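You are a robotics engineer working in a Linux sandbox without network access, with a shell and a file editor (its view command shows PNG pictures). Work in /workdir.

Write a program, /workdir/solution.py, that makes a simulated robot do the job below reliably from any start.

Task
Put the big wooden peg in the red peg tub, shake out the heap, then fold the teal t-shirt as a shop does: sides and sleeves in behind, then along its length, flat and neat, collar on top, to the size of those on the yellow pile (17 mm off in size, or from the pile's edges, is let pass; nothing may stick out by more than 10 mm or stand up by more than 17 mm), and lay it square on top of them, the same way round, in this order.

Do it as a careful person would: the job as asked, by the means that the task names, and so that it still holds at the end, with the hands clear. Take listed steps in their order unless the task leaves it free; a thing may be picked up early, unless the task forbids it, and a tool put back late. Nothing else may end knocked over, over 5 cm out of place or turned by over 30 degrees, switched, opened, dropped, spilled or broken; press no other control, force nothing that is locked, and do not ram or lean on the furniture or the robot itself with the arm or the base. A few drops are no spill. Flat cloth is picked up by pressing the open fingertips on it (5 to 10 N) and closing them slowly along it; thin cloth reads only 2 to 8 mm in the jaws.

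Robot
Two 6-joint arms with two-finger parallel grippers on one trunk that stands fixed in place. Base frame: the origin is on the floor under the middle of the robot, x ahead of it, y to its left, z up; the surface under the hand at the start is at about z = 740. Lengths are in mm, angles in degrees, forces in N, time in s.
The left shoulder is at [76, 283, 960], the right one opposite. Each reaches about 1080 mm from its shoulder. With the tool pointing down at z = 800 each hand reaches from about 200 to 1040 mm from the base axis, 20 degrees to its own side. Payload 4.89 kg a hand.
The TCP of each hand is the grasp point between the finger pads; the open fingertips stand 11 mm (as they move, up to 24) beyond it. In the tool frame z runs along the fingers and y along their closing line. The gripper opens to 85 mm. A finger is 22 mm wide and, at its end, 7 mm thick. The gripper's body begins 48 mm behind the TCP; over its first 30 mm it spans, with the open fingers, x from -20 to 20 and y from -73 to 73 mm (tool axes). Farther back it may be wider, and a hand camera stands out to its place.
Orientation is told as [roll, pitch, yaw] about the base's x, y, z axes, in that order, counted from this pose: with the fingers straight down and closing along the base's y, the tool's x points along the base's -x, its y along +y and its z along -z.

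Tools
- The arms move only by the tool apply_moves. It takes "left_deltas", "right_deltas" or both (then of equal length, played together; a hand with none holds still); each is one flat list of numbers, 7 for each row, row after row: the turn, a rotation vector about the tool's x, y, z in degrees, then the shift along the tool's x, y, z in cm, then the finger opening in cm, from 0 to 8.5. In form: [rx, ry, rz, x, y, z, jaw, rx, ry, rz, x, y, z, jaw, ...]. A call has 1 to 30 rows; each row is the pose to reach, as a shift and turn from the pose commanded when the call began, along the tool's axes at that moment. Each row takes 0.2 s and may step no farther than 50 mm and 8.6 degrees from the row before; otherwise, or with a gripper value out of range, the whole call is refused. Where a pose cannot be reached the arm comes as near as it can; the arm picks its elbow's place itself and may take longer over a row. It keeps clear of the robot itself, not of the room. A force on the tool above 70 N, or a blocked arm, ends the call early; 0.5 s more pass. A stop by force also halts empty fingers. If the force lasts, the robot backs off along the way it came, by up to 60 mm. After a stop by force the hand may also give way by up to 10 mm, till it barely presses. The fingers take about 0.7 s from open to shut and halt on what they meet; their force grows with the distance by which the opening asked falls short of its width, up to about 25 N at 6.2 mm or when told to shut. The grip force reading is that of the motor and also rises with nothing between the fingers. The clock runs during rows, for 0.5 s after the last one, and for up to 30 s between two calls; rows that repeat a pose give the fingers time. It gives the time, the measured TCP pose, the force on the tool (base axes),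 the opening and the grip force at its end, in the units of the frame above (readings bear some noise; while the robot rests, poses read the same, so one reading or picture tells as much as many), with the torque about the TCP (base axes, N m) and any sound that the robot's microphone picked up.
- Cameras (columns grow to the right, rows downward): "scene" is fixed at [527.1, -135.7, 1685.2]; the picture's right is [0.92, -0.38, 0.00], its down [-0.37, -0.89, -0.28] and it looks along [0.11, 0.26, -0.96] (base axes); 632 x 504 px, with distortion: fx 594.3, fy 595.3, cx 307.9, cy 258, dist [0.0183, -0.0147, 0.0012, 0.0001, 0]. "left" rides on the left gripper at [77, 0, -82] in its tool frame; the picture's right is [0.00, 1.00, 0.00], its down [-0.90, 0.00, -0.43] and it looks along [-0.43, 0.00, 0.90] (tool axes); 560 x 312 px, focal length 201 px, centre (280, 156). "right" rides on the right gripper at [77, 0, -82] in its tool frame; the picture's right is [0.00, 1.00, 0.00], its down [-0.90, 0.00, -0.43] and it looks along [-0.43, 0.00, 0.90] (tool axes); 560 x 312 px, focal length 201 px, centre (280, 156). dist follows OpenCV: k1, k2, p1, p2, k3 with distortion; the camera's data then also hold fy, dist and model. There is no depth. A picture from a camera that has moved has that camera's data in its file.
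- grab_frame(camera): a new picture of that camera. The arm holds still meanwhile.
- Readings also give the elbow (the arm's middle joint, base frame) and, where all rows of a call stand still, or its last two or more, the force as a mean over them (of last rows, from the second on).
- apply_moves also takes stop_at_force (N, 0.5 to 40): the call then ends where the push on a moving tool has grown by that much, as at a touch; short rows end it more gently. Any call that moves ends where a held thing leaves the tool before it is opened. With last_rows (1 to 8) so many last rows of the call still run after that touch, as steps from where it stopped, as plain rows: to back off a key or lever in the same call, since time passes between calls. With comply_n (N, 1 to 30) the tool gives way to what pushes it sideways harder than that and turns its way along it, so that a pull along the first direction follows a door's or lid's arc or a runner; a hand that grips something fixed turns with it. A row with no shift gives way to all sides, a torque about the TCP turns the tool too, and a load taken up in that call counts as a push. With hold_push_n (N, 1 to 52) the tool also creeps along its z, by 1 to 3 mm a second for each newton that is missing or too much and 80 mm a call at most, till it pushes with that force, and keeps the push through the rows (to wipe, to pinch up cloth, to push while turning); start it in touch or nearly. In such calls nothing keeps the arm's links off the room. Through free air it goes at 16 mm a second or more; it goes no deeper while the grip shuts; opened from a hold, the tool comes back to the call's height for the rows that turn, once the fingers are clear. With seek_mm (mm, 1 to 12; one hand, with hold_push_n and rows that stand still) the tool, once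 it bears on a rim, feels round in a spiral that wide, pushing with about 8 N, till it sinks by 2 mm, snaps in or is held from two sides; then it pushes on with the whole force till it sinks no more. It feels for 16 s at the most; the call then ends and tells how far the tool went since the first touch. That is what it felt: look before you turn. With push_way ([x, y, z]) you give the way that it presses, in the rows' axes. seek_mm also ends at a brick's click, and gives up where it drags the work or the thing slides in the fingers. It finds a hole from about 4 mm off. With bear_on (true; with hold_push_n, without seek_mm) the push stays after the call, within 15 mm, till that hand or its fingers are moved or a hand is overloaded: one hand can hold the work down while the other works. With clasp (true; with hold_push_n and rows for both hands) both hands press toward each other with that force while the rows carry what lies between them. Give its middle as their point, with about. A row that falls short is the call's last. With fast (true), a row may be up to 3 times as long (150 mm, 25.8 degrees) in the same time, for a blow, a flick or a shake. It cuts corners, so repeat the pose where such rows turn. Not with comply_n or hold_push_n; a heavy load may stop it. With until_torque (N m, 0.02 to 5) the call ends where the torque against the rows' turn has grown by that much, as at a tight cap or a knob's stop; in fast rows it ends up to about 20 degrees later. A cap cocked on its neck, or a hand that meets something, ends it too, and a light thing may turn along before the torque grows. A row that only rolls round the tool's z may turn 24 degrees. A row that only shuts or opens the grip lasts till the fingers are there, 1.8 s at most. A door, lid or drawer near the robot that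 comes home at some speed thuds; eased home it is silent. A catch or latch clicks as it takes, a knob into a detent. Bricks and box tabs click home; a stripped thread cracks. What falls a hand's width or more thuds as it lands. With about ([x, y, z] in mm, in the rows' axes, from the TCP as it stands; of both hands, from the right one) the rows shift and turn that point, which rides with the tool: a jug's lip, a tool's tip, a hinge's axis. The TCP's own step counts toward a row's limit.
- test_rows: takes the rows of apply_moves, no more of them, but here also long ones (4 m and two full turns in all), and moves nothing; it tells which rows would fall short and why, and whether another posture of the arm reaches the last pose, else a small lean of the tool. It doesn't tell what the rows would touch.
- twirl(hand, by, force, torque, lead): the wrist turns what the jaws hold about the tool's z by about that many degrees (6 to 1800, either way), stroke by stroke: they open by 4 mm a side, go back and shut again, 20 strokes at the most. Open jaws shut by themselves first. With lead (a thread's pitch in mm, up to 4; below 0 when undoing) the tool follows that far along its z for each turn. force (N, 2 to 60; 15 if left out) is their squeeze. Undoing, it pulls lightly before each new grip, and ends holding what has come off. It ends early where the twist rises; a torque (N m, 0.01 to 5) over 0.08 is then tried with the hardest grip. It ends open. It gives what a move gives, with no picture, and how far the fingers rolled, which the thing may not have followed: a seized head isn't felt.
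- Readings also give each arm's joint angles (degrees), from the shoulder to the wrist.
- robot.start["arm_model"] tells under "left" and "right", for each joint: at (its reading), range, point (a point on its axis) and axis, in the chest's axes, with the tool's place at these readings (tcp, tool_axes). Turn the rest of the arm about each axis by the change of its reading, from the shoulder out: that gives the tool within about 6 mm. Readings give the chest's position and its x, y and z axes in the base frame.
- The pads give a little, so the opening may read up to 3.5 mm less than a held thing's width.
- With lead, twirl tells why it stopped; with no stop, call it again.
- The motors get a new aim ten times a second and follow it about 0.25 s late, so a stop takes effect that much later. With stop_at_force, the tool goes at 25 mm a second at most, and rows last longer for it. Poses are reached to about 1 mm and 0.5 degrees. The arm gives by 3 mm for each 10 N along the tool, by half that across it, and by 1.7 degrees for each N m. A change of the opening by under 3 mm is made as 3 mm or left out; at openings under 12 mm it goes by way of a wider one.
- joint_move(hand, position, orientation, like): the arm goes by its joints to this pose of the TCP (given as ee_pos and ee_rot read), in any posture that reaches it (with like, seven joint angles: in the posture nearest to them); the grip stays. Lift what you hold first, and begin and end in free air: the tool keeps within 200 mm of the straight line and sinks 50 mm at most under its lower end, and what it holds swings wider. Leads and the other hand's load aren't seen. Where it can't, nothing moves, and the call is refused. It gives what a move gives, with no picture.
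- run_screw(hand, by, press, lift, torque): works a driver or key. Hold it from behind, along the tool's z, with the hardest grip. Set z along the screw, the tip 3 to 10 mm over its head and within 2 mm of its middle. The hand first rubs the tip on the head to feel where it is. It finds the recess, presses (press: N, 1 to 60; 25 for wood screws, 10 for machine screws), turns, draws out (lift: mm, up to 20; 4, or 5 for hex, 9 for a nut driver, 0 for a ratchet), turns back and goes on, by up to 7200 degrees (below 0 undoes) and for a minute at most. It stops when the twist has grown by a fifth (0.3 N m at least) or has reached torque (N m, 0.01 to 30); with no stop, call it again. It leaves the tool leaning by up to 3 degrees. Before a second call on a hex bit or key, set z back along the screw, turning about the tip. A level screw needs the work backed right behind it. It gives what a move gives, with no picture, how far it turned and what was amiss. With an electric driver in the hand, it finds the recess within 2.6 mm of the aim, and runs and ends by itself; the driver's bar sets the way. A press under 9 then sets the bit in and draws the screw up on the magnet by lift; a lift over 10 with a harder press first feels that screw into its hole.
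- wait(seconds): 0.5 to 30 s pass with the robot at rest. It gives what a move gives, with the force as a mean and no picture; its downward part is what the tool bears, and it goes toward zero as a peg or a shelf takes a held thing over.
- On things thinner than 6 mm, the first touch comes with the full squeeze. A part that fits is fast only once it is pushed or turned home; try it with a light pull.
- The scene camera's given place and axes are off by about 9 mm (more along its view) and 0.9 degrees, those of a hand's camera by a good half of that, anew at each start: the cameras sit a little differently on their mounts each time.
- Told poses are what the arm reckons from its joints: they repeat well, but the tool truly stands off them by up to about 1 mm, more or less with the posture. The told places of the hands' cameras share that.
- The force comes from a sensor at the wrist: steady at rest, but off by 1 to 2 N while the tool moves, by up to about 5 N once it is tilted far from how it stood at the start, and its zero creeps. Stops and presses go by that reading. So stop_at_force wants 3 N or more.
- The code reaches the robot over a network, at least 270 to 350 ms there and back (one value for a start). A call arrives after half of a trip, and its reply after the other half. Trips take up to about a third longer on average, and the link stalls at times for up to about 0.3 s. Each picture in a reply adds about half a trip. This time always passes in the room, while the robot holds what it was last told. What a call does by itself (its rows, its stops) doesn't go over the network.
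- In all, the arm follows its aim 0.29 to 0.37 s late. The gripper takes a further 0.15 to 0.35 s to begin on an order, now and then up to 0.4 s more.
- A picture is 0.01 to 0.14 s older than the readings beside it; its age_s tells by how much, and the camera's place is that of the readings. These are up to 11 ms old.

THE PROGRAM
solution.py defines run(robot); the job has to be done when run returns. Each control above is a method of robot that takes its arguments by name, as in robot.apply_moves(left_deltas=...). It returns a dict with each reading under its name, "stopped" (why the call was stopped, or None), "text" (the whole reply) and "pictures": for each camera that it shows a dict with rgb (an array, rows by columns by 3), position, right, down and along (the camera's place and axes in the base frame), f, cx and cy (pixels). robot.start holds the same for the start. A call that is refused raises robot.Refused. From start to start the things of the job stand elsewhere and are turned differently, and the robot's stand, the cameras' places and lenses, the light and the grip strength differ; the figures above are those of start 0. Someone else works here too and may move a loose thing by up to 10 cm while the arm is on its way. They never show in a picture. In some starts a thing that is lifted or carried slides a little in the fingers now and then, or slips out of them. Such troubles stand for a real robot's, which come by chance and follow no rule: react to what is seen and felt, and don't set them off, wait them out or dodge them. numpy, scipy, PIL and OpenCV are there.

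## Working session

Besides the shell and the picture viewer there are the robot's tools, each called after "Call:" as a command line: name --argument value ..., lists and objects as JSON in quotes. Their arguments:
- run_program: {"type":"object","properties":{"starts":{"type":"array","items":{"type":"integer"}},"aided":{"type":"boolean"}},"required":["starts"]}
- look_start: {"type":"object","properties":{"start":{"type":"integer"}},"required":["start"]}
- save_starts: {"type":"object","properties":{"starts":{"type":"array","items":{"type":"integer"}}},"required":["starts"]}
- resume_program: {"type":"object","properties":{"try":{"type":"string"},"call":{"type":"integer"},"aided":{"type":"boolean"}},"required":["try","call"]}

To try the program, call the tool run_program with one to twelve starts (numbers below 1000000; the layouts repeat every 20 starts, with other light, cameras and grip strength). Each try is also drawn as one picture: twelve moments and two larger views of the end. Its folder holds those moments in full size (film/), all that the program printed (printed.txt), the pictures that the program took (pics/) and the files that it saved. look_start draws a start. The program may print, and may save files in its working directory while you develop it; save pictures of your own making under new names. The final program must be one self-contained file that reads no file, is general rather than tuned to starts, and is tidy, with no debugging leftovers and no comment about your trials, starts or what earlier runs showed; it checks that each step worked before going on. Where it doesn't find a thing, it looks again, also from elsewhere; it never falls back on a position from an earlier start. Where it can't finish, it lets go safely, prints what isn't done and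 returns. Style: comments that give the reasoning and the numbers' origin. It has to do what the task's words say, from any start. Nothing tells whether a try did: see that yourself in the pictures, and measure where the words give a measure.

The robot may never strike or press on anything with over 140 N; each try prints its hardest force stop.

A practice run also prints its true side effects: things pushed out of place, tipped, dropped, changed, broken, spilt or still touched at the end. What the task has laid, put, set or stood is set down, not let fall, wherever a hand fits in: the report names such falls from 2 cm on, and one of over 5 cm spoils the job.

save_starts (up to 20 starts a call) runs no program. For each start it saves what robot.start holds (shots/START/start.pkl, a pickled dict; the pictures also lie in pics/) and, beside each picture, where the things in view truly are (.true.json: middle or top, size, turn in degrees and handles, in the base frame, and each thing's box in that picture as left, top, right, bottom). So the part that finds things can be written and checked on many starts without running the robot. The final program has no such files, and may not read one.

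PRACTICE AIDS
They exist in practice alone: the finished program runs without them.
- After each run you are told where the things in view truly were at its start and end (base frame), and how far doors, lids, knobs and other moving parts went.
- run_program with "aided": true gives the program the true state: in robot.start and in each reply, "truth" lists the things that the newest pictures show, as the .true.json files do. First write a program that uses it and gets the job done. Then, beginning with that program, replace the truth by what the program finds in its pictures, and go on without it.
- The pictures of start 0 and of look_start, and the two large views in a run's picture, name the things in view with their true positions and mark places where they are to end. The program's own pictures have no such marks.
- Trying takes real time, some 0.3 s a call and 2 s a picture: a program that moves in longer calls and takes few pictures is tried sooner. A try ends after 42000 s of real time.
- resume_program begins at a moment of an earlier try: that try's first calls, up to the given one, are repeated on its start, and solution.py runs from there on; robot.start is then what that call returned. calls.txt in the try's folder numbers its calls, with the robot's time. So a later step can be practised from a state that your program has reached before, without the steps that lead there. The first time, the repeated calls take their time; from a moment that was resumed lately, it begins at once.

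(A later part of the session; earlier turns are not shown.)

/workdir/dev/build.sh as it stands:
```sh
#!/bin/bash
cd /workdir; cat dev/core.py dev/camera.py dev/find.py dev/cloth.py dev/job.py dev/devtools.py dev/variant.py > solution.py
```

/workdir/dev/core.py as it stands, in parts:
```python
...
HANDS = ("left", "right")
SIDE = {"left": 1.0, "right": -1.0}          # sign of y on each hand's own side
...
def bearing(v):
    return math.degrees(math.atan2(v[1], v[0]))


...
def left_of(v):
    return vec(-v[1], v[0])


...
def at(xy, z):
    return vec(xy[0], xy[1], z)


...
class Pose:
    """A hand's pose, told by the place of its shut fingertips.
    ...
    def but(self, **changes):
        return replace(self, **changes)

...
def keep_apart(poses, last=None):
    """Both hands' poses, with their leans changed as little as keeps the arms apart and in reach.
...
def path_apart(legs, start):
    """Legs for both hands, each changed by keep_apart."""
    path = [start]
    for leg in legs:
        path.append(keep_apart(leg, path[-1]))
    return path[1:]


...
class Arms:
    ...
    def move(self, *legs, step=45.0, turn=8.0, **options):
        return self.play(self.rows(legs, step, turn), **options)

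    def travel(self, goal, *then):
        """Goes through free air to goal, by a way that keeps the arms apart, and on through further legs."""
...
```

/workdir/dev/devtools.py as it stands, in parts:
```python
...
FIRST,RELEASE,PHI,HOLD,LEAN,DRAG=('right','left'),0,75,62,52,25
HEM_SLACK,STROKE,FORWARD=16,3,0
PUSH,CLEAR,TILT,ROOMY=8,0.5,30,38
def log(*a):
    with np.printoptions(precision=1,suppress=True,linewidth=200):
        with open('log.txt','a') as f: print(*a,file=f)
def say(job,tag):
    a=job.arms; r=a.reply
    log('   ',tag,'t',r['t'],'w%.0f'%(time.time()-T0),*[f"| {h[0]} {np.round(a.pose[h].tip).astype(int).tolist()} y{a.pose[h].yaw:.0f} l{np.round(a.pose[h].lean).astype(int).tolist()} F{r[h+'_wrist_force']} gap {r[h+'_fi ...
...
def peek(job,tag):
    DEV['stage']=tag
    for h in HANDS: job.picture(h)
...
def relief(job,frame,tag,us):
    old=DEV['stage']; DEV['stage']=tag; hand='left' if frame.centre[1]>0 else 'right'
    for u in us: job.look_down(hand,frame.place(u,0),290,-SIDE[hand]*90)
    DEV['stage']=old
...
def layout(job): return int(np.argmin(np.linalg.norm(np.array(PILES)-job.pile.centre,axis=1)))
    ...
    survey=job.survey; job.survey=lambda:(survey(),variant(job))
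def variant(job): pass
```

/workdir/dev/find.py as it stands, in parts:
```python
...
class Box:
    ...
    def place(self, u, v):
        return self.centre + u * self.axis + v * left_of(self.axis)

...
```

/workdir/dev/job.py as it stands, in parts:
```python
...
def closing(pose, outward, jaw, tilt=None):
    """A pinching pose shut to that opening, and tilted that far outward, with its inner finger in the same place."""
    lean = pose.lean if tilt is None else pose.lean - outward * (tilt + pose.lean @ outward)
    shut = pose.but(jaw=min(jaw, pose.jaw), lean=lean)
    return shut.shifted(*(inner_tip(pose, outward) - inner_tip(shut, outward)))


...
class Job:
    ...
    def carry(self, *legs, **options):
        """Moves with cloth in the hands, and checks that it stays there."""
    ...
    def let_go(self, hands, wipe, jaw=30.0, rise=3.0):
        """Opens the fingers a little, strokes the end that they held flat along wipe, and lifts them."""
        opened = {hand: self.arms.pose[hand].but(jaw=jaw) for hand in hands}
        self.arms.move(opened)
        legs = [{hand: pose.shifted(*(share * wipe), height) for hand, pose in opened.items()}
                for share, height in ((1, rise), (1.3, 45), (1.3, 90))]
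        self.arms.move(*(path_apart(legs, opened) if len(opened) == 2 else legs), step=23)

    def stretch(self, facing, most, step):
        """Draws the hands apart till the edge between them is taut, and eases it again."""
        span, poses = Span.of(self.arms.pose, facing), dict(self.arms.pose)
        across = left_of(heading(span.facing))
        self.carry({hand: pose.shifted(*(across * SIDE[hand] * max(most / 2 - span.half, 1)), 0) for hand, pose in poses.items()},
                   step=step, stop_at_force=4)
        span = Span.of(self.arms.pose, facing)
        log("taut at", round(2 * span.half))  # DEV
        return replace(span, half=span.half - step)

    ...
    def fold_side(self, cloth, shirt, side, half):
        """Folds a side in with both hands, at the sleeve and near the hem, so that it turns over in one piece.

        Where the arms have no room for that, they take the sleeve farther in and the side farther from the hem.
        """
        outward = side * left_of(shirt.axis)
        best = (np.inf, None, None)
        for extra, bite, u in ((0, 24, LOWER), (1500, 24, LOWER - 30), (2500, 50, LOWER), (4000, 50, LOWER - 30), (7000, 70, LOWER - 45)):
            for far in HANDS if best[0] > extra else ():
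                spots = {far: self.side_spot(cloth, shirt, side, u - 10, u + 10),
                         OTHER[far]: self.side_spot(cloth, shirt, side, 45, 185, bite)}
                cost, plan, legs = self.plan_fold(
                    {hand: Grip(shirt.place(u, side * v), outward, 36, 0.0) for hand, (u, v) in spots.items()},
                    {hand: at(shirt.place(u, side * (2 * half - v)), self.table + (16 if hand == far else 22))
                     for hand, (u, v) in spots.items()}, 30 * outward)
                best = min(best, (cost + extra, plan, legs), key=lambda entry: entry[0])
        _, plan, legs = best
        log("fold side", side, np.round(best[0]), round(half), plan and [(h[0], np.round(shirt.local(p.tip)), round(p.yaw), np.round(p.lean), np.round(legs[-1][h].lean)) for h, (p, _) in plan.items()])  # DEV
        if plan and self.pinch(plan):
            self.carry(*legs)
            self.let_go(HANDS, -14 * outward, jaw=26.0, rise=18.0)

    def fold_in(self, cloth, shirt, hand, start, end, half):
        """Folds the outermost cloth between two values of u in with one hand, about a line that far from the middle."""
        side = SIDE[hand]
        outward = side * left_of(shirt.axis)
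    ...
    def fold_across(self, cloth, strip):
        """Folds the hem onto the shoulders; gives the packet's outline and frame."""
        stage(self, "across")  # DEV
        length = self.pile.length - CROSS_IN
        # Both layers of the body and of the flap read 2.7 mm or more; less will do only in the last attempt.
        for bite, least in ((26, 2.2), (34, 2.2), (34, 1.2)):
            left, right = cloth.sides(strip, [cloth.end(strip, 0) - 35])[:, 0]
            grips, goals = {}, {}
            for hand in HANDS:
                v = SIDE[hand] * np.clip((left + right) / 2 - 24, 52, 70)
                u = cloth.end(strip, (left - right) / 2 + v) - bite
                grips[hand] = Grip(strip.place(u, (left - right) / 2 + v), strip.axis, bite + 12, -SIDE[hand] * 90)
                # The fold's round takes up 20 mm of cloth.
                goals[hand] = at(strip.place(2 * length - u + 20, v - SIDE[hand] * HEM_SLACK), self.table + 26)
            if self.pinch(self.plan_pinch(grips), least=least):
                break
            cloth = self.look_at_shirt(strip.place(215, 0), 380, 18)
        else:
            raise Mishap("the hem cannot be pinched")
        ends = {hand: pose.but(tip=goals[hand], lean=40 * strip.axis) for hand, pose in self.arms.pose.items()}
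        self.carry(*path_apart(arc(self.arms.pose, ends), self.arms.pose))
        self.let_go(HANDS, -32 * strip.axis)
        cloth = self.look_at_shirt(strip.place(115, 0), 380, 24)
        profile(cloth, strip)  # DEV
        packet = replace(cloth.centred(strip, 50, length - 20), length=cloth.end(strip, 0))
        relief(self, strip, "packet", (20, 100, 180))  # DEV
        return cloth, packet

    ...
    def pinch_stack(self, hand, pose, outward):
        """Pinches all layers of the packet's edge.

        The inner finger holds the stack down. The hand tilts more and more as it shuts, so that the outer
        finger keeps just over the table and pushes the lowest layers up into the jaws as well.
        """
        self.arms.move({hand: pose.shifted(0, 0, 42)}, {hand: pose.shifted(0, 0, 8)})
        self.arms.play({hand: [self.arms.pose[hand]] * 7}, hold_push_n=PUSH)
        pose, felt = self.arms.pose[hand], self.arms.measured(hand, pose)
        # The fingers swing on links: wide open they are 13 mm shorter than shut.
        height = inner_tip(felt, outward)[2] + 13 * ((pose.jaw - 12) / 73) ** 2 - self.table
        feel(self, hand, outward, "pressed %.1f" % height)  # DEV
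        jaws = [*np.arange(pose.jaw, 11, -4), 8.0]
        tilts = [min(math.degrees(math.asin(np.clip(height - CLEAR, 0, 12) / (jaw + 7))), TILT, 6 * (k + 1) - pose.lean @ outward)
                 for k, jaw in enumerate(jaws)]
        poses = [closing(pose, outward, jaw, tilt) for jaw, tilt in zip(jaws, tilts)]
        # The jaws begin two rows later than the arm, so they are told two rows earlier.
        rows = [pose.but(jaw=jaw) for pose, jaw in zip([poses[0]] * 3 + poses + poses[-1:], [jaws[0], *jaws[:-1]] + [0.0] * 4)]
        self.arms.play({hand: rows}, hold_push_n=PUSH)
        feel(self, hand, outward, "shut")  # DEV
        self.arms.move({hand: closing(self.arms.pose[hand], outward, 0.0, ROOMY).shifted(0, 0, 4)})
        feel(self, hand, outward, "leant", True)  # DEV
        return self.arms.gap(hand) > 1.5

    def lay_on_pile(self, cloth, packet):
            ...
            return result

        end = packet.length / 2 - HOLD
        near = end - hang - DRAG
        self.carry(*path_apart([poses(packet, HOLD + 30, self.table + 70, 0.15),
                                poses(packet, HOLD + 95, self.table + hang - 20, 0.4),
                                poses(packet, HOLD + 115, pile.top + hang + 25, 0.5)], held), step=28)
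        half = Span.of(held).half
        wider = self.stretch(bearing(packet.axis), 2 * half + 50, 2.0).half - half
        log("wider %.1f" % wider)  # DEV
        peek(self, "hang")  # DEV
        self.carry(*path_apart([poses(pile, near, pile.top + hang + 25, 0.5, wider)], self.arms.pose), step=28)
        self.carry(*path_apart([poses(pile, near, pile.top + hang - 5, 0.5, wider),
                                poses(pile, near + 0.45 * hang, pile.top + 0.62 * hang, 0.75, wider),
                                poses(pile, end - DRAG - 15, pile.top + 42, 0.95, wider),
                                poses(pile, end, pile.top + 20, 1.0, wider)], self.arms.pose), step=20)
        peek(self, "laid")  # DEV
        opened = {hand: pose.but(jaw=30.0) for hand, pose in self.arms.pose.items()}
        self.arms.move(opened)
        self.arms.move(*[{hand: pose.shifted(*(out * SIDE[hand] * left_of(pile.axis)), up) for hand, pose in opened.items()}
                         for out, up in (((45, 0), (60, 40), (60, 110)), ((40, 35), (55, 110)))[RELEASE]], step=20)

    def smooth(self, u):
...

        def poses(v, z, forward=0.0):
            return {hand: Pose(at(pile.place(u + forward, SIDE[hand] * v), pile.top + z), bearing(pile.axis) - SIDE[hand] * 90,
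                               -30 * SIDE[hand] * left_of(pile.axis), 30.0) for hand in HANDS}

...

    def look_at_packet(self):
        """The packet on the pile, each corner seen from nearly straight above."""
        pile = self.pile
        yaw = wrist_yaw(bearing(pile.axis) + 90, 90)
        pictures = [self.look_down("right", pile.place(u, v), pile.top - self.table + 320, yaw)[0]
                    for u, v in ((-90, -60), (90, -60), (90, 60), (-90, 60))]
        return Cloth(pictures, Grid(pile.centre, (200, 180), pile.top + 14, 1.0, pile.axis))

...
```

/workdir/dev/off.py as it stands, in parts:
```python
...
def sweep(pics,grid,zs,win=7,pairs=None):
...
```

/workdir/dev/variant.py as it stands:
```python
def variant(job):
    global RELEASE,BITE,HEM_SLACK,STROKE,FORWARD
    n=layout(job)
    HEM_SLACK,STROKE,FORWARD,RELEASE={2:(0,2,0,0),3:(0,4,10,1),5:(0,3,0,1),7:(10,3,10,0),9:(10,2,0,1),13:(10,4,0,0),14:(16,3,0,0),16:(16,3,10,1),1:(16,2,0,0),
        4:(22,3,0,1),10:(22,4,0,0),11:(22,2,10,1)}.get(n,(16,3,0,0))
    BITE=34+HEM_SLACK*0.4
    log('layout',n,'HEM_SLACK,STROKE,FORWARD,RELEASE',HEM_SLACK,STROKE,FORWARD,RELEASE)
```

View /workdir/v/a.png

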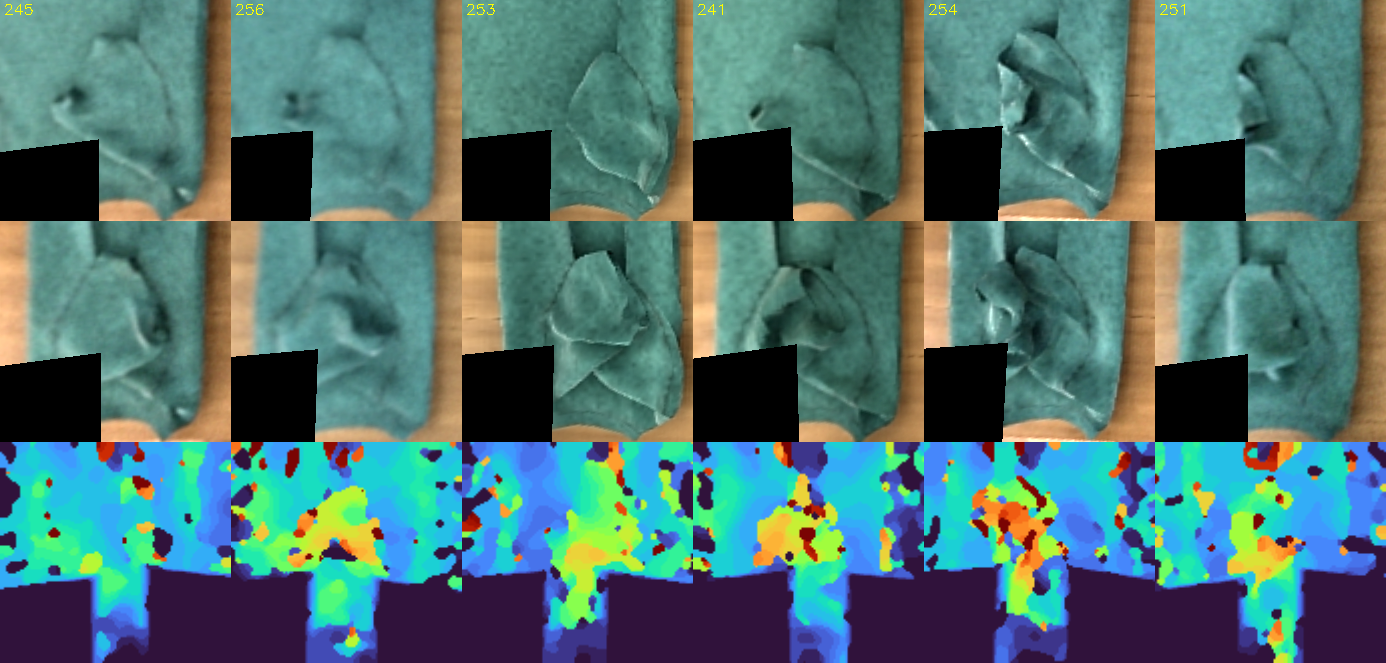

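```bash
cd /workdir; cp dev/job.py dev/job_019.txt; python3 - <<'EOF'
s=open('dev/job.py').read()
def rep(a,b,n=1):
    global s
    assert s.count(a)==n,(a,s.count(a)); s=s.replace(a,b)
rep('''    def stretch(self, facing, most, step):
        """Draws the hands apart till the edge between them is taut, and eases it again."""
''','''    def sweep(self, heights, way):
        """Lets go of a folded-over end, and tips it forward with upright fingers that pass over it at these heights."""
        opened = {hand: self.arms.pose[hand].but(jaw=26.0) for hand in heights}
        self.arms.move(opened)
        legs = [{hand: pose.but(tip=at(pose.tip[:2] + reach * way, self.table + heights[hand] + rise), lean=pose.lean - way * (pose.lean @ way))
                 for hand, pose in opened.items()} for reach, rise in ((14, 0), (38, 0), (50, 40), (50, 85))]
        self.arms.move(*(path_apart(legs, opened) if len(opened) == 2 else legs), step=20)

    def stretch(self, facing, most, step):
        """Draws the hands apart till the edge between them is taut, and eases it again."""
''')
rep('''                    {hand: at(shirt.place(u, side * (2 * half - v)), self.table + (16 if hand == far else 22))
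''','''                    {hand: at(shirt.place(u, side * (2 * half - v)), self.table + (16 if hand == far else 22) + 3 * SWEEP)
''')
rep('''            self.carry(*legs)
            self.let_go(HANDS, -14 * outward, jaw=26.0, rise=18.0)
''','''            self.carry(*legs)
            if SWEEP:
                self.sweep({hand: pose.tip[2] - self.table for hand, pose in legs[-1].items()}, -outward)
            else:
                self.let_go(HANDS, -14 * outward, jaw=26.0, rise=18.0)
''')
rep('''v - SIDE[hand] * HEM_SLACK), self.table + 26)''','''v - SIDE[hand] * HEM_SLACK), self.table + 31)''')
rep('''        ends = {hand: pose.but(tip=goals[hand], lean=40 * strip.axis) for hand, pose in self.arms.pose.items()}
''','''        ends = {hand: pose.but(tip=goals[hand], lean=45 * strip.axis) for hand, pose in self.arms.pose.items()}
''')
rep('''        self.let_go(HANDS, -32 * strip.axis)
''','''        if HEM_SWEEP:
            self.sweep({hand: 32 for hand in HANDS}, -strip.axis)
        else:
            self.let_go(HANDS, -22 * strip.axis, jaw=26.0, rise=14.0)
''')
rep('''        tilts = [min(math.degrees(math.asin(np.clip(height - CLEAR, 0, 12) / (jaw + 7))), TILT, 6 * (k + 1) - pose.lean @ outward)
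                 for k, jaw in enumerate(jaws)]
        poses = [closing(pose, outward, jaw, tilt) for jaw, tilt in zip(jaws, tilts)]
''','''        poses = [pose]
        for jaw in jaws:
            tilt = math.degrees(math.asin(np.clip(height - CLEAR, 0, 12) / (jaw + 7)))
            poses.append(closing(pose, outward, jaw, min(tilt, TILT, 7 - poses[-1].lean @ outward)))
        poses = poses[1:]
''')
rep('''        wider = self.stretch(bearing(packet.axis), 2 * half + 50, 2.0).half - half
        log("wider %.1f" % wider)  # DEV
        peek(self, "hang")  # DEV
''','''        wider = self.stretch(bearing(packet.axis), 2 * half + 50, 2.0).half - half
        log("wider %.1f" % wider)  # DEV
        peek(self, "hang")  # DEV
        if wider < 19:
            wider = self.stretch(bearing(packet.axis), 2 * half + 46, 2.0).half - half
            log("wider %.1f" % wider)  # DEV
            peek(self, "hang")  # DEV
''')
a=s.index('        def poses(v, z, forward=0.0):'); b=s.index('    def look_at_packet')
s=s[:a]+'''        def poses(v, z):
            return {hand: Pose(at(pile.place(u, SIDE[hand] * v), pile.top + z), bearing(pile.axis) - SIDE[hand] * 90,
                               -30 * SIDE[hand] * left_of(pile.axis), 0.0) for hand in HANDS}

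        self.arms.travel(keep_apart(poses(36, 80)), keep_apart(poses(36, STROKE)))
        say(self, "touch")  # DEV
        self.arms.move(*path_apart([poses(66, STROKE)], self.arms.pose), step=8)
        say(self, "smoothed")  # DEV
        self.arms.move(*path_apart([poses(82, STROKE + 14), poses(90, 100)], self.arms.pose), step=20)

'''+s[b:]
rep('''        relief(self, strip, "packet", (20, 100, 180))  # DEV
''','''        relief(self, strip, "packet", (40, 140))  # DEV
''')
open('dev/job.py','w').write(s)
d=open('dev/devtools.py').read()
d=d.replace("HEM_SLACK,STROKE,FORWARD=16,3,0","HEM_SLACK,STROKE,SWEEP,HEM_SWEEP=14,14,1,1")
open('dev/devtools.py','w').write(d)
open('dev/variant.py','w').write('''def variant(job):
    global RELEASE,BITE,HEM_SLACK,STROKE,SWEEP,HEM_SWEEP
    n=layout(job)
    k=[1,2,4,5,6,7,9,10,11,13,14,16].index(n) if n in [1,2,4,5,6,7,9,10,11,13,14,16] else n
    SWEEP,HEM_SWEEP,STROKE=int(k%3>0),k%2,(12,16)[k//2%2]
    BITE=39
    log('layout',n,'SWEEP,HEM_SWEEP,STROKE',SWEEP,HEM_SWEEP,STROKE)
''')
EOF
dev/build.sh; python3 dev/dry.py 1 2 4 5 6 7 9 10 11 13 14 16 2>&1 | cut -c1-200 | head -60
```

```text
L2 done t 271 calls 95 cpu 14 clr 56 []
L1 done t 269 calls 95 cpu 15 clr 56 []
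L5 done t 270 calls 95 cpu 15 clr 54 []
L4 done t 273 calls 96 cpu 16 clr 55 []
L6 done t 272 calls 95 cpu 15 clr 54 []
L7 done t 274 calls 96 cpu 16 clr 54 []
L9 done t 274 calls 96 cpu 13 clr 57 []
L10 done t 268 calls 95 cpu 17 clr 55 []
L11 done t 271 calls 96 cpu 13 clr 55 []
L13 done t 271 calls 95 cpu 13 clr 56 []
L14 done t 267 calls 95 cpu 16 clr 56 []
L16 done t 277 calls 96 cpu 13 clr 57 []
```

Call:
run_program --starts '[261,262,264,265,266,267,269,270,271,273,274,276]' --aided true

```text
start 261: the program ran to its end; ended at 322 s after 146 calls; force stops 2, the hardest at 113 N; side effects: none; picture: runs/020_start261/film.png
truly, at the start (base frame, mm): big wooden peg middle [571.0, 235.0, 748.0], turned 60.0 degrees; tub top [701.0, 423.0, 744.0], turned -68.0 degrees; teal t-shirt middle [709.0, 2.0, 772.0], its own corners (two of the hem, then the upper outer ends) [[705.0, 81.0, 741.0], [713.0, 9.0, 741.0], [611.0, -48.0, 741.0], [786.0, 57.0, 741.0]], the middle of its top edge [687.0, -82.0, 745.0], 20% lying open; red peg tub middle [701.0, 423.0, 760.0], turned -68.0 degrees; folded yellow t-shirt middle [683.0, -363.0, 781.0], turned -100.0 degrees; folded yellow t-shirt middle [677.0, -368.0, 760.0], turned -103.0 degrees; airing board middle [681.0, -368.0, 745.0], turned -102.0 degrees
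truly, at the end (base frame, mm): big wooden peg middle [700.0, 423.0, 752.0], turned 22.0 degrees; tub top [701.0, 423.0, 744.0], turned -68.0 degrees; teal t-shirt middle [624.0, -159.0, 767.0], its own corners (two of the hem, then the upper outer ends) [[793.0, -271.0, 751.0], [665.0, -253.0, 779.0], [565.0, -201.0, 773.0], [600.0, -93.0, 744.0]], the middle of its top edge [596.0, 0.0, 750.0], 30% lying open; folded yellow t-shirt middle [683.0, -363.0, 781.0], turned -100.0 degrees; folded yellow t-shirt middle [677.0, -368.0, 760.0], turned -103.0 degrees; airing board middle [681.0, -368.0, 745.0], turned -102.0 degrees; red peg tub middle [701.0, 423.0, 760.0], turned -68.0 degrees

start 262: the program ran to its end; ended at 309 s after 139 calls; force stops 0; side effects: none; picture: runs/020_start262/film.png
truly, at the start (base frame, mm): big wooden peg middle [476.0, 229.0, 748.0], turned -119.0 degrees; tub top [551.0, 404.0, 744.0], turned -89.0 degrees; teal t-shirt middle [609.0, 2.0, 772.0], its own corners (two of the hem, then the upper outer ends) [[605.0, 81.0, 741.0], [613.0, 9.0, 741.0], [511.0, -48.0, 741.0], [686.0, 57.0, 741.0]], the middle of its top edge [587.0, -82.0, 745.0], 20% lying open; folded yellow t-shirt middle [555.0, -330.0, 781.0], turned -77.0 degrees; red peg tub middle [551.0, 404.0, 760.0], turned -89.0 degrees; folded yellow t-shirt middle [551.0, -337.0, 760.0], turned -79.0 degrees; airing board middle [555.0, -335.0, 745.0], turned -78.0 degrees
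truly, at the end (base frame, mm): big wooden peg middle [551.0, 403.0, 752.0], turned -179.0 degrees; tub top [551.0, 404.0, 744.0], turned -89.0 degrees; teal t-shirt middle [550.0, -344.0, 808.0], its own corners (two of the hem, then the upper outer ends) [[634.0, -281.0, 802.0], [635.0, -349.0, 801.0], [589.0, -329.0, 814.0], [570.0, -369.0, 807.0]], the middle of its top edge [657.0, -349.0, 793.0], 26% lying open; folded yellow t-shirt middle [555.0, -330.0, 781.0], turned -77.0 degrees; folded yellow t-shirt middle [551.0, -337.0, 760.0], turned -79.0 degrees; airing board middle [555.0, -335.0, 745.0], turned -78.0 degrees; red peg tub middle [551.0, 404.0, 760.0], turned -89.0 degrees

start 264: the program ran to its end; ended at 339 s after 148 calls; force stops 0; side effects: none; picture: runs/020_start264/film.png
truly, at the start (base frame, mm): big wooden peg middle [591.0, 243.0, 748.0], turned -85.0 degrees; tub top [667.0, 390.0, 744.0], turned -107.0 degrees; teal t-shirt middle [741.0, 8.0, 772.0], its own corners (two of the hem, then the upper outer ends) [[745.0, -71.0, 741.0], [737.0, 1.0, 741.0], [839.0, 57.0, 741.0], [664.0, -47.0, 741.0]], the middle of its top edge [763.0, 92.0, 745.0], 20% lying open; folded yellow t-shirt middle [785.0, -275.0, 781.0], turned -65.0 degrees; folded yellow t-shirt middle [783.0, -282.0, 760.0], turned -68.0 degrees; red peg tub middle [667.0, 390.0, 760.0], turned -107.0 degrees; airing board middle [786.0, -280.0, 745.0], turned -66.0 degrees
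truly, at the end (base frame, mm): big wooden peg middle [665.0, 349.0, 752.0], turned -17.0 degrees; tub top [672.0, 378.0, 744.0], turned -107.0 degrees; teal t-shirt middle [738.0, -188.0, 785.0], its own corners (two of the hem, then the upper outer ends) [[838.0, -211.0, 796.0], [877.0, -287.0, 793.0], [731.0, -128.0, 798.0], [817.0, -151.0, 782.0]], the middle of its top edge [708.0, -47.0, 742.0], 27% lying open; red peg tub middle [672.0, 378.0, 760.0], turned -107.0 degrees; folded yellow t-shirt middle [786.0, -274.0, 781.0], turned -65.0 degrees; folded yellow t-shirt middle [783.0, -282.0, 760.0], turned -68.0 degrees

start 265: the program ran to its end; ended at 312 s after 142 calls; force stops 1, the hardest at 104 N; side effects: none; picture: runs/020_start265/film.png
truly, at the start (base frame, mm): big wooden peg middle [634.0, 290.0, 748.0], turned -114.0 degrees; tub top [712.0, 475.0, 744.0], turned -101.0 degrees; teal t-shirt middle [759.0, 52.0, 772.0], its own corners (two of the hem, then the upper outer ends) [[755.0, 131.0, 741.0], [763.0, 59.0, 741.0], [661.0, 2.0, 741.0], [836.0, 107.0, 741.0]], the middle of its top edge [737.0, -32.0, 745.0], 20% lying open; red peg tub middle [712.0, 475.0, 760.0], turned -101.0 degrees; folded yellow t-shirt middle [725.0, -249.0, 781.0], turned -65.0 degrees; folded yellow t-shirt middle [722.0, -256.0, 760.0], turned -67.0 degrees; airing board middle [726.0, -254.0, 745.0], turned -66.0 degrees
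truly, at the end (base frame, mm): big wooden peg middle [709.0, 475.0, 752.0], turned 169.0 degrees; tub top [712.0, 475.0, 744.0], turned -101.0 degrees; teal t-shirt middle [726.0, -292.0, 810.0], its own corners (two of the hem, then the upper outer ends) [[782.0, -178.0, 796.0], [818.0, -260.0, 817.0], [790.0, -292.0, 831.0], [657.0, -268.0, 866.0]], the middle of its top edge [792.0, -409.0, 775.0], 26% lying open; folded yellow t-shirt middle [725.0, -248.0, 781.0], turned -65.0 degrees; folded yellow t-shirt middle [722.0, -256.0, 760.0], turned -67.0 degrees; airing board middle [726.0, -254.0, 745.0], turned -66.0 degrees; red peg tub middle [712.0, 475.0, 760.0], turned -101.0 degrees

start 266: the program ran to its end; ended at 310 s after 142 calls; force stops 0; side effects: none; picture: runs/020_start266/film.png
truly, at the start (base frame, mm): big wooden peg middle [445.0, 244.0, 748.0], turned -87.0 degrees; tub top [519.0, 401.0, 744.0], turned -91.0 degrees; teal t-shirt middle [559.0, 2.0, 772.0], its own corners (two of the hem, then the upper outer ends) [[555.0, 81.0, 741.0], [563.0, 9.0, 741.0], [461.0, -48.0, 741.0], [636.0, 57.0, 741.0]], the middle of its top edge [537.0, -82.0, 745.0], 20% lying open; red peg tub middle [519.0, 401.0, 760.0], turned -91.0 degrees; folded yellow t-shirt middle [536.0, -334.0, 781.0], turned -68.0 degrees; folded yellow t-shirt middle [533.0, -342.0, 760.0], turned -71.0 degrees; airing board middle [536.0, -339.0, 745.0], turned -69.0 degrees
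truly, at the end (base frame, mm): big wooden peg middle [518.0, 401.0, 752.0], turned -1.0 degrees; tub top [519.0, 401.0, 744.0], turned -91.0 degrees; teal t-shirt middle [501.0, -327.0, 812.0], its own corners (two of the hem, then the upper outer ends) [[571.0, -292.0, 793.0], [503.0, -392.0, 793.0], [523.0, -340.0, 819.0], [513.0, -362.0, 804.0]], the middle of its top edge [593.0, -293.0, 797.0], 25% lying open; folded yellow t-shirt middle [536.0, -334.0, 781.0], turned -68.0 degrees; folded yellow t-shirt middle [533.0, -342.0, 760.0], turned -71.0 degrees; red peg tub middle [519.0, 401.0, 760.0], turned -91.0 degrees; airing board middle [536.0, -339.0, 745.0], turned -69.0 degrees

start 267: the program ran to its end; ended at 311 s after 138 calls; force stops 0; side effects: none; picture: runs/020_start267/film.png
truly, at the start (base frame, mm): big wooden peg middle [577.0, 138.0, 748.0], turned -91.0 degrees; tub top [721.0, 334.0, 744.0], turned -87.0 degrees; teal t-shirt middle [691.0, -92.0, 772.0], its own corners (two of the hem, then the upper outer ends) [[695.0, -171.0, 741.0], [686.0, -99.0, 741.0], [789.0, -43.0, 741.0], [614.0, -147.0, 741.0]], the middle of its top edge [713.0, -8.0, 745.0], 20% lying open; folded yellow t-shirt middle [673.0, -409.0, 781.0], turned -92.0 degrees; folded yellow t-shirt middle [668.0, -414.0, 760.0], turned -94.0 degrees; airing board middle [672.0, -414.0, 745.0], turned -93.0 degrees; red peg tub middle [721.0, 334.0, 760.0], turned -87.0 degrees
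truly, at the end (base frame, mm): big wooden peg middle [720.0, 334.0, 752.0], turned -176.0 degrees; tub top [721.0, 334.0, 744.0], turned -87.0 degrees; teal t-shirt middle [665.0, -400.0, 806.0], its own corners (two of the hem, then the upper outer ends) [[729.0, -370.0, 795.0], [759.0, -450.0, 793.0], [681.0, -362.0, 809.0], [699.0, -436.0, 797.0]], the middle of its top edge [779.0, -413.0, 793.0], 27% lying open; folded yellow t-shirt middle [673.0, -408.0, 781.0], turned -92.0 degrees; folded yellow t-shirt middle [668.0, -414.0, 760.0], turned -94.0 degrees; airing board middle [672.0, -413.0, 745.0], turned -93.0 degrees; red peg tub middle [721.0, 334.0, 760.0], turned -87.0 degrees

start 269: the program ran to its end; ended at 315 s after 141 calls; force stops 0; side effects: none; picture: runs/020_start269/film.png
truly, at the start (base frame, mm): big wooden peg middle [511.0, 241.0, 748.0], turned -89.0 degrees; tub top [671.0, 413.0, 744.0], turned -77.0 degrees; teal t-shirt middle [641.0, 8.0, 772.0], its own corners (two of the hem, then the upper outer ends) [[645.0, -71.0, 741.0], [637.0, 1.0, 741.0], [739.0, 57.0, 741.0], [564.0, -47.0, 741.0]], the middle of its top edge [663.0, 92.0, 745.0], 20% lying open; folded yellow t-shirt middle [676.0, -263.0, 781.0], turned -92.0 degrees; red peg tub middle [671.0, 413.0, 760.0], turned -77.0 degrees; folded yellow t-shirt middle [670.0, -269.0, 760.0], turned -95.0 degrees; airing board middle [675.0, -268.0, 745.0], turned -93.0 degrees
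truly, at the end (base frame, mm): big wooden peg middle [670.0, 414.0, 752.0], turned -166.0 degrees; tub top [671.0, 413.0, 744.0], turned -77.0 degrees; teal t-shirt middle [664.0, -272.0, 806.0], its own corners (two of the hem, then the upper outer ends) [[747.0, -240.0, 796.0], [746.0, -311.0, 795.0], [667.0, -235.0, 803.0], [688.0, -304.0, 804.0]], the middle of its top edge [771.0, -281.0, 793.0], 27% lying open; folded yellow t-shirt middle [677.0, -263.0, 781.0], turned -92.0 degrees; folded yellow t-shirt middle [671.0, -269.0, 760.0], turned -95.0 degrees; red peg tub middle [671.0, 413.0, 760.0], turned -77.0 degrees; airing board middle [675.0, -268.0, 745.0], turned -93.0 degrees

start 270: the program ran to its end; ended at 310 s after 142 calls; force stops 0; side effects: none; picture: runs/020_start270/film.png
truly, at the start (base frame, mm): big wooden peg middle [537.0, 317.0, 748.0], turned 47.0 degrees; tub top [606.0, 442.0, 744.0], turned -103.0 degrees; teal t-shirt middle [659.0, 52.0, 772.0], its own corners (two of the hem, then the upper outer ends) [[655.0, 131.0, 741.0], [663.0, 59.0, 741.0], [561.0, 2.0, 741.0], [736.0, 107.0, 741.0]], the middle of its top edge [637.0, -32.0, 745.0], 20% lying open; folded yellow t-shirt middle [638.0, -216.0, 781.0], turned -88.0 degrees; folded yellow t-shirt middle [633.0, -222.0, 760.0], turned -91.0 degrees; airing board middle [637.0, -221.0, 745.0], turned -89.0 degrees; red peg tub middle [606.0, 442.0, 760.0], turned -103.0 degrees
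truly, at the end (base frame, mm): big wooden peg middle [607.0, 441.0, 752.0], turned -14.0 degrees; tub top [606.0, 442.0, 744.0], turned -103.0 degrees; teal t-shirt middle [634.0, -275.0, 806.0], its own corners (two of the hem, then the upper outer ends) [[728.0, -196.0, 811.0], [728.0, -273.0, 802.0], [696.0, -288.0, 834.0], [606.0, -268.0, 879.0]], the middle of its top edge [664.0, -371.0, 767.0], 25% lying open; folded yellow t-shirt middle [639.0, -216.0, 781.0], turned -88.0 degrees; red peg tub middle [606.0, 442.0, 760.0], turned -103.0 degrees; folded yellow t-shirt middle [633.0, -222.0, 760.0], turned -91.0 degrees; airing board middle [637.0, -221.0, 745.0], turned -89.0 degrees

start 271: the program ran to its end; ended at 311 s after 138 calls; force stops 0; side effects: none; picture: runs/020_start271/film.png
truly, at the start (base frame, mm): big wooden peg middle [390.0, 191.0, 748.0], turned 130.0 degrees; tub top [500.0, 391.0, 744.0], turned -84.0 degrees; teal t-shirt middle [541.0, 8.0, 772.0], its own corners (two of the hem, then the upper outer ends) [[545.0, -71.0, 741.0], [537.0, 1.0, 741.0], [639.0, 57.0, 741.0], [464.0, -47.0, 741.0]], the middle of its top edge [563.0, 92.0, 745.0], 20% lying open; red peg tub middle [500.0, 391.0, 760.0], turned -84.0 degrees; folded yellow t-shirt middle [581.0, -279.0, 781.0], turned -87.0 degrees; folded yellow t-shirt middle [576.0, -285.0, 760.0], turned -90.0 degrees; airing board middle [580.0, -284.0, 745.0], turned -88.0 degrees
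truly, at the end (base frame, mm): big wooden peg middle [498.0, 389.0, 752.0], turned -173.0 degrees; tub top [500.0, 391.0, 744.0], turned -84.0 degrees; teal t-shirt middle [571.0, -269.0, 804.0], its own corners (two of the hem, then the upper outer ends) [[661.0, -209.0, 796.0], [666.0, -283.0, 803.0], [574.0, -263.0, 807.0], [581.0, -260.0, 796.0]], the middle of its top edge [688.0, -277.0, 797.0], 28% lying open; folded yellow t-shirt middle [583.0, -279.0, 781.0], turned -87.0 degrees; red peg tub middle [500.0, 391.0, 760.0], turned -84.0 degrees; folded yellow t-shirt middle [577.0, -285.0, 760.0], turned -90.0 degrees; airing board middle [580.0, -284.0, 745.0], turned -88.0 degrees

start 273: the program ran to its end; ended at 193 s after 85 calls; force stops 1, the hardest at 318 N; side effects: none; picture: runs/020_start273/film.png
truly, at the start (base frame, mm): big wooden peg middle [465.0, 67.0, 748.0], turned -97.0 degrees; tub top [576.0, 265.0, 744.0], turned -59.0 degrees; teal t-shirt middle [609.0, -148.0, 772.0], its own corners (two of the hem, then the upper outer ends) [[605.0, -69.0, 741.0], [613.0, -141.0, 741.0], [511.0, -198.0, 741.0], [686.0, -93.0, 741.0]], the middle of its top edge [587.0, -232.0, 745.0], 20% lying open; red peg tub middle [576.0, 265.0, 760.0], turned -59.0 degrees; folded yellow t-shirt middle [610.0, -442.0, 781.0], turned -109.0 degrees; folded yellow t-shirt middle [603.0, -446.0, 760.0], turned -111.0 degrees; airing board middle [607.0, -446.0, 745.0], turned -110.0 degrees
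truly, at the end (base frame, mm): big wooden peg middle [573.0, 261.0, 752.0], turned -150.0 degrees; tub top [575.0, 263.0, 744.0], turned -59.0 degrees; teal t-shirt middle [642.0, -36.0, 750.0], its own corners (two of the hem, then the upper outer ends) [[798.0, 130.0, 772.0], [522.0, 92.0, 746.0], [476.0, -169.0, 757.0], [806.0, -146.0, 741.0]], the middle of its top edge [630.0, -131.0, 742.0], 67% lying open; folded yellow t-shirt middle [611.0, -442.0, 781.0], turned -109.0 degrees; red peg tub middle [575.0, 263.0, 760.0], turned -59.0 degrees; folded yellow t-shirt middle [603.0, -446.0, 760.0], turned -111.0 degrees; airing board middle [607.0, -446.0, 745.0], turned -110.0 degrees
Not done: fold the shirt and lay it on the pile (the shirt does not come to lie flat).

start 274: the program ran to its end; ended at 311 s after 142 calls; force stops 0; side effects: none; picture: runs/020_start274/film.png
truly, at the start (base frame, mm): big wooden peg middle [518.0, 192.0, 748.0], turned -127.0 degrees; tub top [624.0, 407.0, 744.0], turned -81.0 degrees; teal t-shirt middle [659.0, 2.0, 772.0], its own corners (two of the hem, then the upper outer ends) [[655.0, 81.0, 741.0], [663.0, 9.0, 741.0], [561.0, -47.0, 741.0], [736.0, 57.0, 741.0]], the middle of its top edge [637.0, -82.0, 745.0], 20% lying open; red peg tub middle [624.0, 407.0, 760.0], turned -81.0 degrees; folded yellow t-shirt middle [630.0, -255.0, 781.0], turned -98.0 degrees; folded yellow t-shirt middle [624.0, -260.0, 760.0], turned -101.0 degrees; airing board middle [629.0, -260.0, 745.0], turned -99.0 degrees
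truly, at the end (base frame, mm): big wooden peg middle [622.0, 407.0, 752.0], turned -171.0 degrees; tub top [624.0, 407.0, 744.0], turned -81.0 degrees; teal t-shirt middle [627.0, -229.0, 808.0], its own corners (two of the hem, then the upper outer ends) [[712.0, -225.0, 798.0], [714.0, -298.0, 802.0], [698.0, -297.0, 807.0], [642.0, -278.0, 804.0]], the middle of its top edge [730.0, -238.0, 810.0], 25% lying open; folded yellow t-shirt middle [631.0, -255.0, 781.0], turned -98.0 degrees; folded yellow t-shirt middle [624.0, -261.0, 760.0], turned -101.0 degrees; red peg tub middle [624.0, 407.0, 760.0], turned -81.0 degrees; airing board middle [629.0, -260.0, 745.0], turned -99.0 degrees

start 276: the program ran to its end; ended at 325 s after 141 calls; force stops 0; side effects: none; picture: runs/020_start276/film.png
truly, at the start (base frame, mm): big wooden peg middle [497.0, 289.0, 748.0], turned -69.0 degrees; tub top [646.0, 469.0, 744.0], turned -64.0 degrees; teal t-shirt middle [641.0, 58.0, 772.0], its own corners (two of the hem, then the upper outer ends) [[645.0, -21.0, 741.0], [637.0, 51.0, 741.0], [739.0, 107.0, 741.0], [564.0, 3.0, 741.0]], the middle of its top edge [663.0, 142.0, 745.0], 20% lying open; red peg tub middle [646.0, 469.0, 760.0], turned -64.0 degrees; folded yellow t-shirt middle [637.0, -271.0, 781.0], turned -71.0 degrees; folded yellow t-shirt middle [634.0, -278.0, 760.0], turned -74.0 degrees; airing board middle [637.0, -276.0, 745.0], turned -72.0 degrees
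truly, at the end (base frame, mm): big wooden peg middle [645.0, 467.0, 752.0], turned -154.0 degrees; tub top [646.0, 469.0, 744.0], turned -64.0 degrees; teal t-shirt middle [621.0, -268.0, 805.0], its own corners (two of the hem, then the upper outer ends) [[703.0, -218.0, 798.0], [711.0, -260.0, 802.0], [620.0, -226.0, 807.0], [662.0, -289.0, 803.0]], the middle of its top edge [727.0, -225.0, 793.0], 27% lying open; folded yellow t-shirt middle [637.0, -271.0, 781.0], turned -71.0 degrees; folded yellow t-shirt middle [634.0, -278.0, 760.0], turned -74.0 degrees; airing board middle [637.0, -276.0, 745.0], turned -72.0 degrees; red peg tub middle [646.0, 469.0, 760.0], turned -64.0 degrees
```

```bash
cd /workdir; for s in 273 261 265; do echo == $s; grep -n -B2 -A2 -E "not arrived.*(70|above|blocked|left the tool)|MISHAP" runs/020_start$s/log.txt | grep -v '^[0-9]*-look' | sed 's/array//g' | cut -c1-330 | head -40; done
```

```text
== 273
1-calibrated 462 114 0.29 [ 0.2 -0.6 -0.2 -2.9  3.9 -2.  -0.4 -0.3 -0.5  0.  -1.2 10.7]
2:  not arrived: stopped in row 9 (left hand): the force on the tool changed by as much as was asked; the commanded pose now lies on the row's line, as far along as the tool got ["left joints allow a turn about the tool's z of: [100.0, -240.0]"] {'left': (([580.,  75., 700.]), ([580.,  75., 740.]))}
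3:  not arrived: stopped in row 10 (left hand): the force on the tool changed by as much as was asked; the commanded pose now lies on the row's line, as far along as the tool got ["left joints allow a turn about the tool's z of: [70.0, -270.0]"] {'left': (([430., 350., 700.]), ([430., 350., 740.]))}
4:  not arrived: stopped in row 9 (right hand): the force on the tool changed by as much as was asked; the commanded pose now lies on the row's line, as far along as the tool got ["right joints allow a turn about the tool's z of: [270.0, -70.0]"] {'right': (([ 648., -421.,  745.]), ([ 648., -420.,  787.]))}
5-  not arrived: stopped in row 9 (right hand): the force on the tool changed by as much as was asked; the commanded pose now lies on the row's line, as far along as the tool got ["right joints allow a turn about the tool's z of: [280.0, -60.0]"] {'right': (([ 560., -466.,  745.]), ([ 560., -466.,  788.]))}
6-survey 739.900146216213 Box(centre=([380.,   0.]), axis=([1., 0.]), length=0.0, width=0.0, top=0.0) Box(centre=([574.6, 265.9]), axis=([0.9, 0.5]), length=145.10916137695312, width=95.6747055053711, top=770.0) Box(centre=([ 609.9, -442.6]), axis=([ 1. , -0.3]), length=221.9654083251953, width=185.65997314453125, top=np.float64
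--
39-    pinched t 168.3 w1735 | l [802, 100, 740] y-43 l[0, 0] F[1.1, 1.9, 6.2] gap 1.9 | r [799, -189, 740] y46 l[0, 0] F[1.6, -1.7, 7.5] gap 2.2 clr 176
40-    carried t 172.8 w1848 | l [777, -161, 1118] y-132 l[15, -16] F[-0.9, -1.6, -1.3] gap 1.9 | r [488, -159, 1121] y-43 l[0, 0] F[0.7, -0.1, -0.6] gap 2.2 clr -1000
41:  not arrived: stopped in row 7 (left hand): the force on the tool changed by as much as was asked; the commanded pose now lies on the row's line, as far along as the tool got ["left joints allow a turn about the tool's z of: [70.0, -270.0]", "right joints allow a turn about the tool's z of: [110.0, -230.0]"] {'left': (([ 883
42-    carried t 175.1 w1893 | l [798, -161, 1117] y-132 l[18, -18] F[-3.7, -1.6, -0.1] gap 1.9 | r [467, -160, 1120] y-43 l[0, 0] F[3.6, -0.5, -0.5] gap 2.2 clr 116
43-taut at 330
== 261
1-calibrated 740 357 0.27 [-0.1 -0.4  0.2 -1.  -0.5  5.9  0.5  0.   0.5  0.1  1.9 -2.7]
2:  not arrived: stopped in row 9 (left hand): the force on the tool changed by as much as was asked; the commanded pose now lies on the row's line, as far along as the tool got ["left joints allow a turn about the tool's z of: [100.0, -240.0]"] {'left': (([529., 100., 700.]), ([528., 100., 740.]))}
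3:  not arrived: stopped in row 10 (left hand): the force on the tool changed by as much as was asked; the commanded pose now lies on the row's line, as far along as the tool got ["left joints allow a turn about the tool's z of: [70.0, -270.0]"] {'left': (([529., 350., 700.]), ([530., 350., 740.]))}
4:  not arrived: stopped in row 8 (right hand): the force on the tool changed by as much as was asked; the commanded pose now lies on the row's line, as far along as the tool got ["right joints allow a turn about the tool's z of: [270.0, -80.0]"] {'right': (([ 720., -335.,  745.]), ([ 720., -335.,  791.]))}
5:  not arrived: stopped in row 9 (right hand): the force on the tool changed by as much as was asked; the commanded pose now lies on the row's line, as far along as the tool got ["right joints allow a turn about the tool's z of: [270.0, -70.0]"] {'right': (([ 640., -393.,  745.]), ([ 639., -393.,  789.]))}
6-survey 740.2000731081066 Box(centre=([479.,   0.]), axis=([1., 0.]), length=0.0, width=0.0, top=0.0) Box(centre=([700.6, 422.5]), axis=([0.9, 0.4]), length=153.7557373046875, width=100.83256530761719, top=770.0) Box(centre=([ 682., -363.]), axis=([ 1. , -0.2]), length=220.21963500976562, width=185.078857421875, top=np.float64(
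7-layout 1 SWEEP,HEM_SWEEP,STROKE 0 0 12
8-in tub 0 Box(centre=([700.9, 423. ]), axis=([0.9, 0.4]), length=141.1776123046875, width=91.75173950195312, top=np.float64(780.2000731081066))
9:  not arrived: stopped in row 11 (left hand): the force on the tool changed by as much as was asked; the commanded pose now lies on the row's line, as far along as the tool got ["left joints allow a turn about the tool's z of: [180.0, -160.0]"] {'left': (([701., 423., 740.]), ([701., 423., 746.]))}
10-in tub 1540 Box(centre=([700.6, 422.7]), axis=([0.9, 0.4]), length=140.8695068359375, width=91.56216430664062, top=np.float64(780.2000731081066))
11-bench Box(centre=([495.,  70.]), axis=([1., 0.]), length=0.0, width=0.0, top=0.0) 32.558192564665966
--
24-    pinched t 117.2 w928 | l [771, -47, 741] y-1 l[0, 0] F[0.2, -1.6, 6.8] gap 2.3 | r [508, -42, 740] y-1 l[0, 0] F[0.6, -1.9, 7.1] gap 2.7 clr 73
25-    carried t 122.7 w1121 | l [677, 201, 1203] y90 l[0, 0] F[0.6, 0.5, -0.6] gap 2.3 | r [680, -60, 1204] y90 l[0, 0] F[-0.4, 0.0, -0.3] gap 2.7 clr 117
26:  not arrived: stopped in row 11 (left hand): the force on the tool changed by as much as was asked; the commanded pose now lies on the row's line, as far along as the tool got ["left joints allow a turn about the tool's z of: [270.0, -80.0]", "right joints allow a turn about the tool's z of: [240.0, -100.0]"] {'left': (([ 67
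27-    carried t 126.1 w1219 | l [677, 225, 1202] y90 l[0, 0] F[-0.3, -2.7, -1.1] gap 2.3 | r [681, -86, 1204] y90 l[0, 0] F[0.1, 3.7, -0.4] gap 2.7 clr 166
28-taut at 311
--
71-    smoothed t 306.6 w4481 | l [732, -308, 806] y-100 l[-4, -31] F[-1.9, -16.3, 4.8] gap 0.0 | r [711, -432, 804] y80 l[5, 30] F[3.1, 16.9, 6.8] gap 0.0 clr 112
72-== check 308.8
73:  not arrived: stopped in row 5 (left hand): the force on the tool passed its limit at 99 N (the readings are from after the stop); the commanded pose is now the measured one ["left joints allow a turn about the tool's z of: [110.0, -240.0]", "right joints allow a turn about the tool's z of: [270.0, -70.0]"] {'left': (([520.,
74:  not arrived: stopped in row 3 (left hand): the force on the tool passed its limit at 113 N (the readings are from after the stop); the commanded pose is now the measured one ["left joints allow a turn about the tool's z of: [110.0, -240.0]", "right joints allow a turn about the tool's z of: [260.0, -80.0]"] {'left': (([520.
75:  not arrived: None ["left joints allow a turn about the tool's z of: [100.0, -240.0]", "right joints allow a turn about the tool's z of: [240.0, -100.0]"] {'left': (([520., 150., 970.]), ([521., 113., 949.])), 'right': (([ 790., -267.,  991.]), ([ 790., -258.,  991.]))}
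77-FINAL {'far': [-40, 2, 63], 'near': [-40, 171, 130], 'left': [12, 5, -1, -7, -13, -21, 0], 'right': [74, 81, 86, 93, 102, 97, 0], 'top': 821.0}
== 265
1-calibrated 907 493 0.25 [ 0.   0.2 -0.4  0.4  2.9  2.9  0.   1.  -0.3  4.2 -1.7  3.2]
2:  not arrived: stopped in row 10 (left hand): the force on the tool changed by as much as was asked; the commanded pose now lies on the row's line, as far along as the tool got ["left joints allow a turn about the tool's z of: [80.0, -260.0]"] {'left': (([730., 250., 700.]), ([730., 250., 740.]))}
3:  not arrived: stopped in row 10 (left hand): the force on the tool changed by as much as was asked; the commanded pose now lies on the row's line, as far along as the tool got ["left joints allow a turn about the tool's z of: [90.0, -250.0]"] {'left': (([580., 175., 700.]), ([580., 175., 740.]))}
4:  not arrived: stopped in row 8 (right hand): the force on the tool changed by as much as was asked; the commanded pose now lies on the row's line, as far along as the tool got ["right joints allow a turn about the tool's z of: [260.0, -80.0]"] {'right': (([ 705., -298.,  745.]), ([ 704., -298.,  790.]))}
5-  not arrived: stopped in row 8 (right hand): the force on the tool changed by as much as was asked; the commanded pose now lies on the row's line, as far along as the tool got ["right joints allow a turn about the tool's z of: [250.0, -90.0]"] {'right': (([ 736., -204.,  745.]), ([ 736., -204.,  790.]))}
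6-survey 740.0 Box(centre=([530.,   0.]), axis=([1., 0.]), length=0.0, width=0.0, top=0.0) Box(centre=([712.4, 467.1]), axis=([-1. ,  0.2]), length=152.14205932617188, width=110.28286743164062, top=770.0) Box(centre=([ 722.4, -249.2]), axis=([0.9, 0.4]), length=217.6004638671875, width=182.07553100585938, top=np.float64(790.4003
--
58-      r leant gap 5.3 tilt 38 in 8.5 out 0.9 Fz 1.0 Fout 1.4 arm 10 
59-    carried t 255.1 w3590 | l [752, 176, 985] y-87 l[3, -53] F[-0.2, 4.3, 1.3] gap 7.6 | r [756, 67, 984] y93 l[-4, 54] F[0.1, -1.0, -0.2] gap 4.9 clr 104
60:  not arrived: stopped in row 13 (left hand): the force on the tool changed by as much as was asked; the commanded pose now lies on the row's line, as far along as the tool got ["left joints allow a turn about the tool's z of: [70.0, -270.0]", "right joints allow a turn about the tool's z of: [250.0, -90.0]"] {'left': (([750.
61-    carried t 258.4 w3700 | l [750, 194, 985] y-87 l[3, -53] F[-0.2, 1.9, 1.7] gap 7.6 | r [757, 50, 983] y93 l[-4, 54] F[1.1, 0.5, -0.1] gap 5.3 clr 138
62-taut at 144
--
73-    smoothed t 296.3 w4484 | l [732, -170, 806] y-65 l[13, -27] F[2.3, -2.6, 4.2] gap 0.0 | r [788, -290, 806] y115 l[-13, 27] F[-1.4, 3.2, 2.1] gap 0.0 clr 119
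74-== check 298.5
75:  not arrived: stopped in row 4 (left hand): the force on the tool passed its limit at 104 N (the readings are from after the stop); the commanded pose is now the measured one ["left joints allow a turn about the tool's z of: [140.0, -210.0]", "right joints allow a turn about the tool's z of: [300.0, -50.0]"] {'left': (([520.
76:  not arrived: None ["left joints allow a turn about the tool's z of: [120.0, -220.0]", "right joints allow a turn about the tool's z of: [280.0, -70.0]"] {'left': (([520., 150., 970.]), ([524., 137., 963.])), 'right': (([ 807., -216.,  991.]), ([ 807., -215.,  989.]))}
78-FINAL {'far': [90, 75, 86], 'near': [120, 97, 100], 'left': [83, 98, 112, 120, 112, 107, 103], 'right': [94, 142, 151, 165, 154, 100, 74], 'top': 891.0}
```

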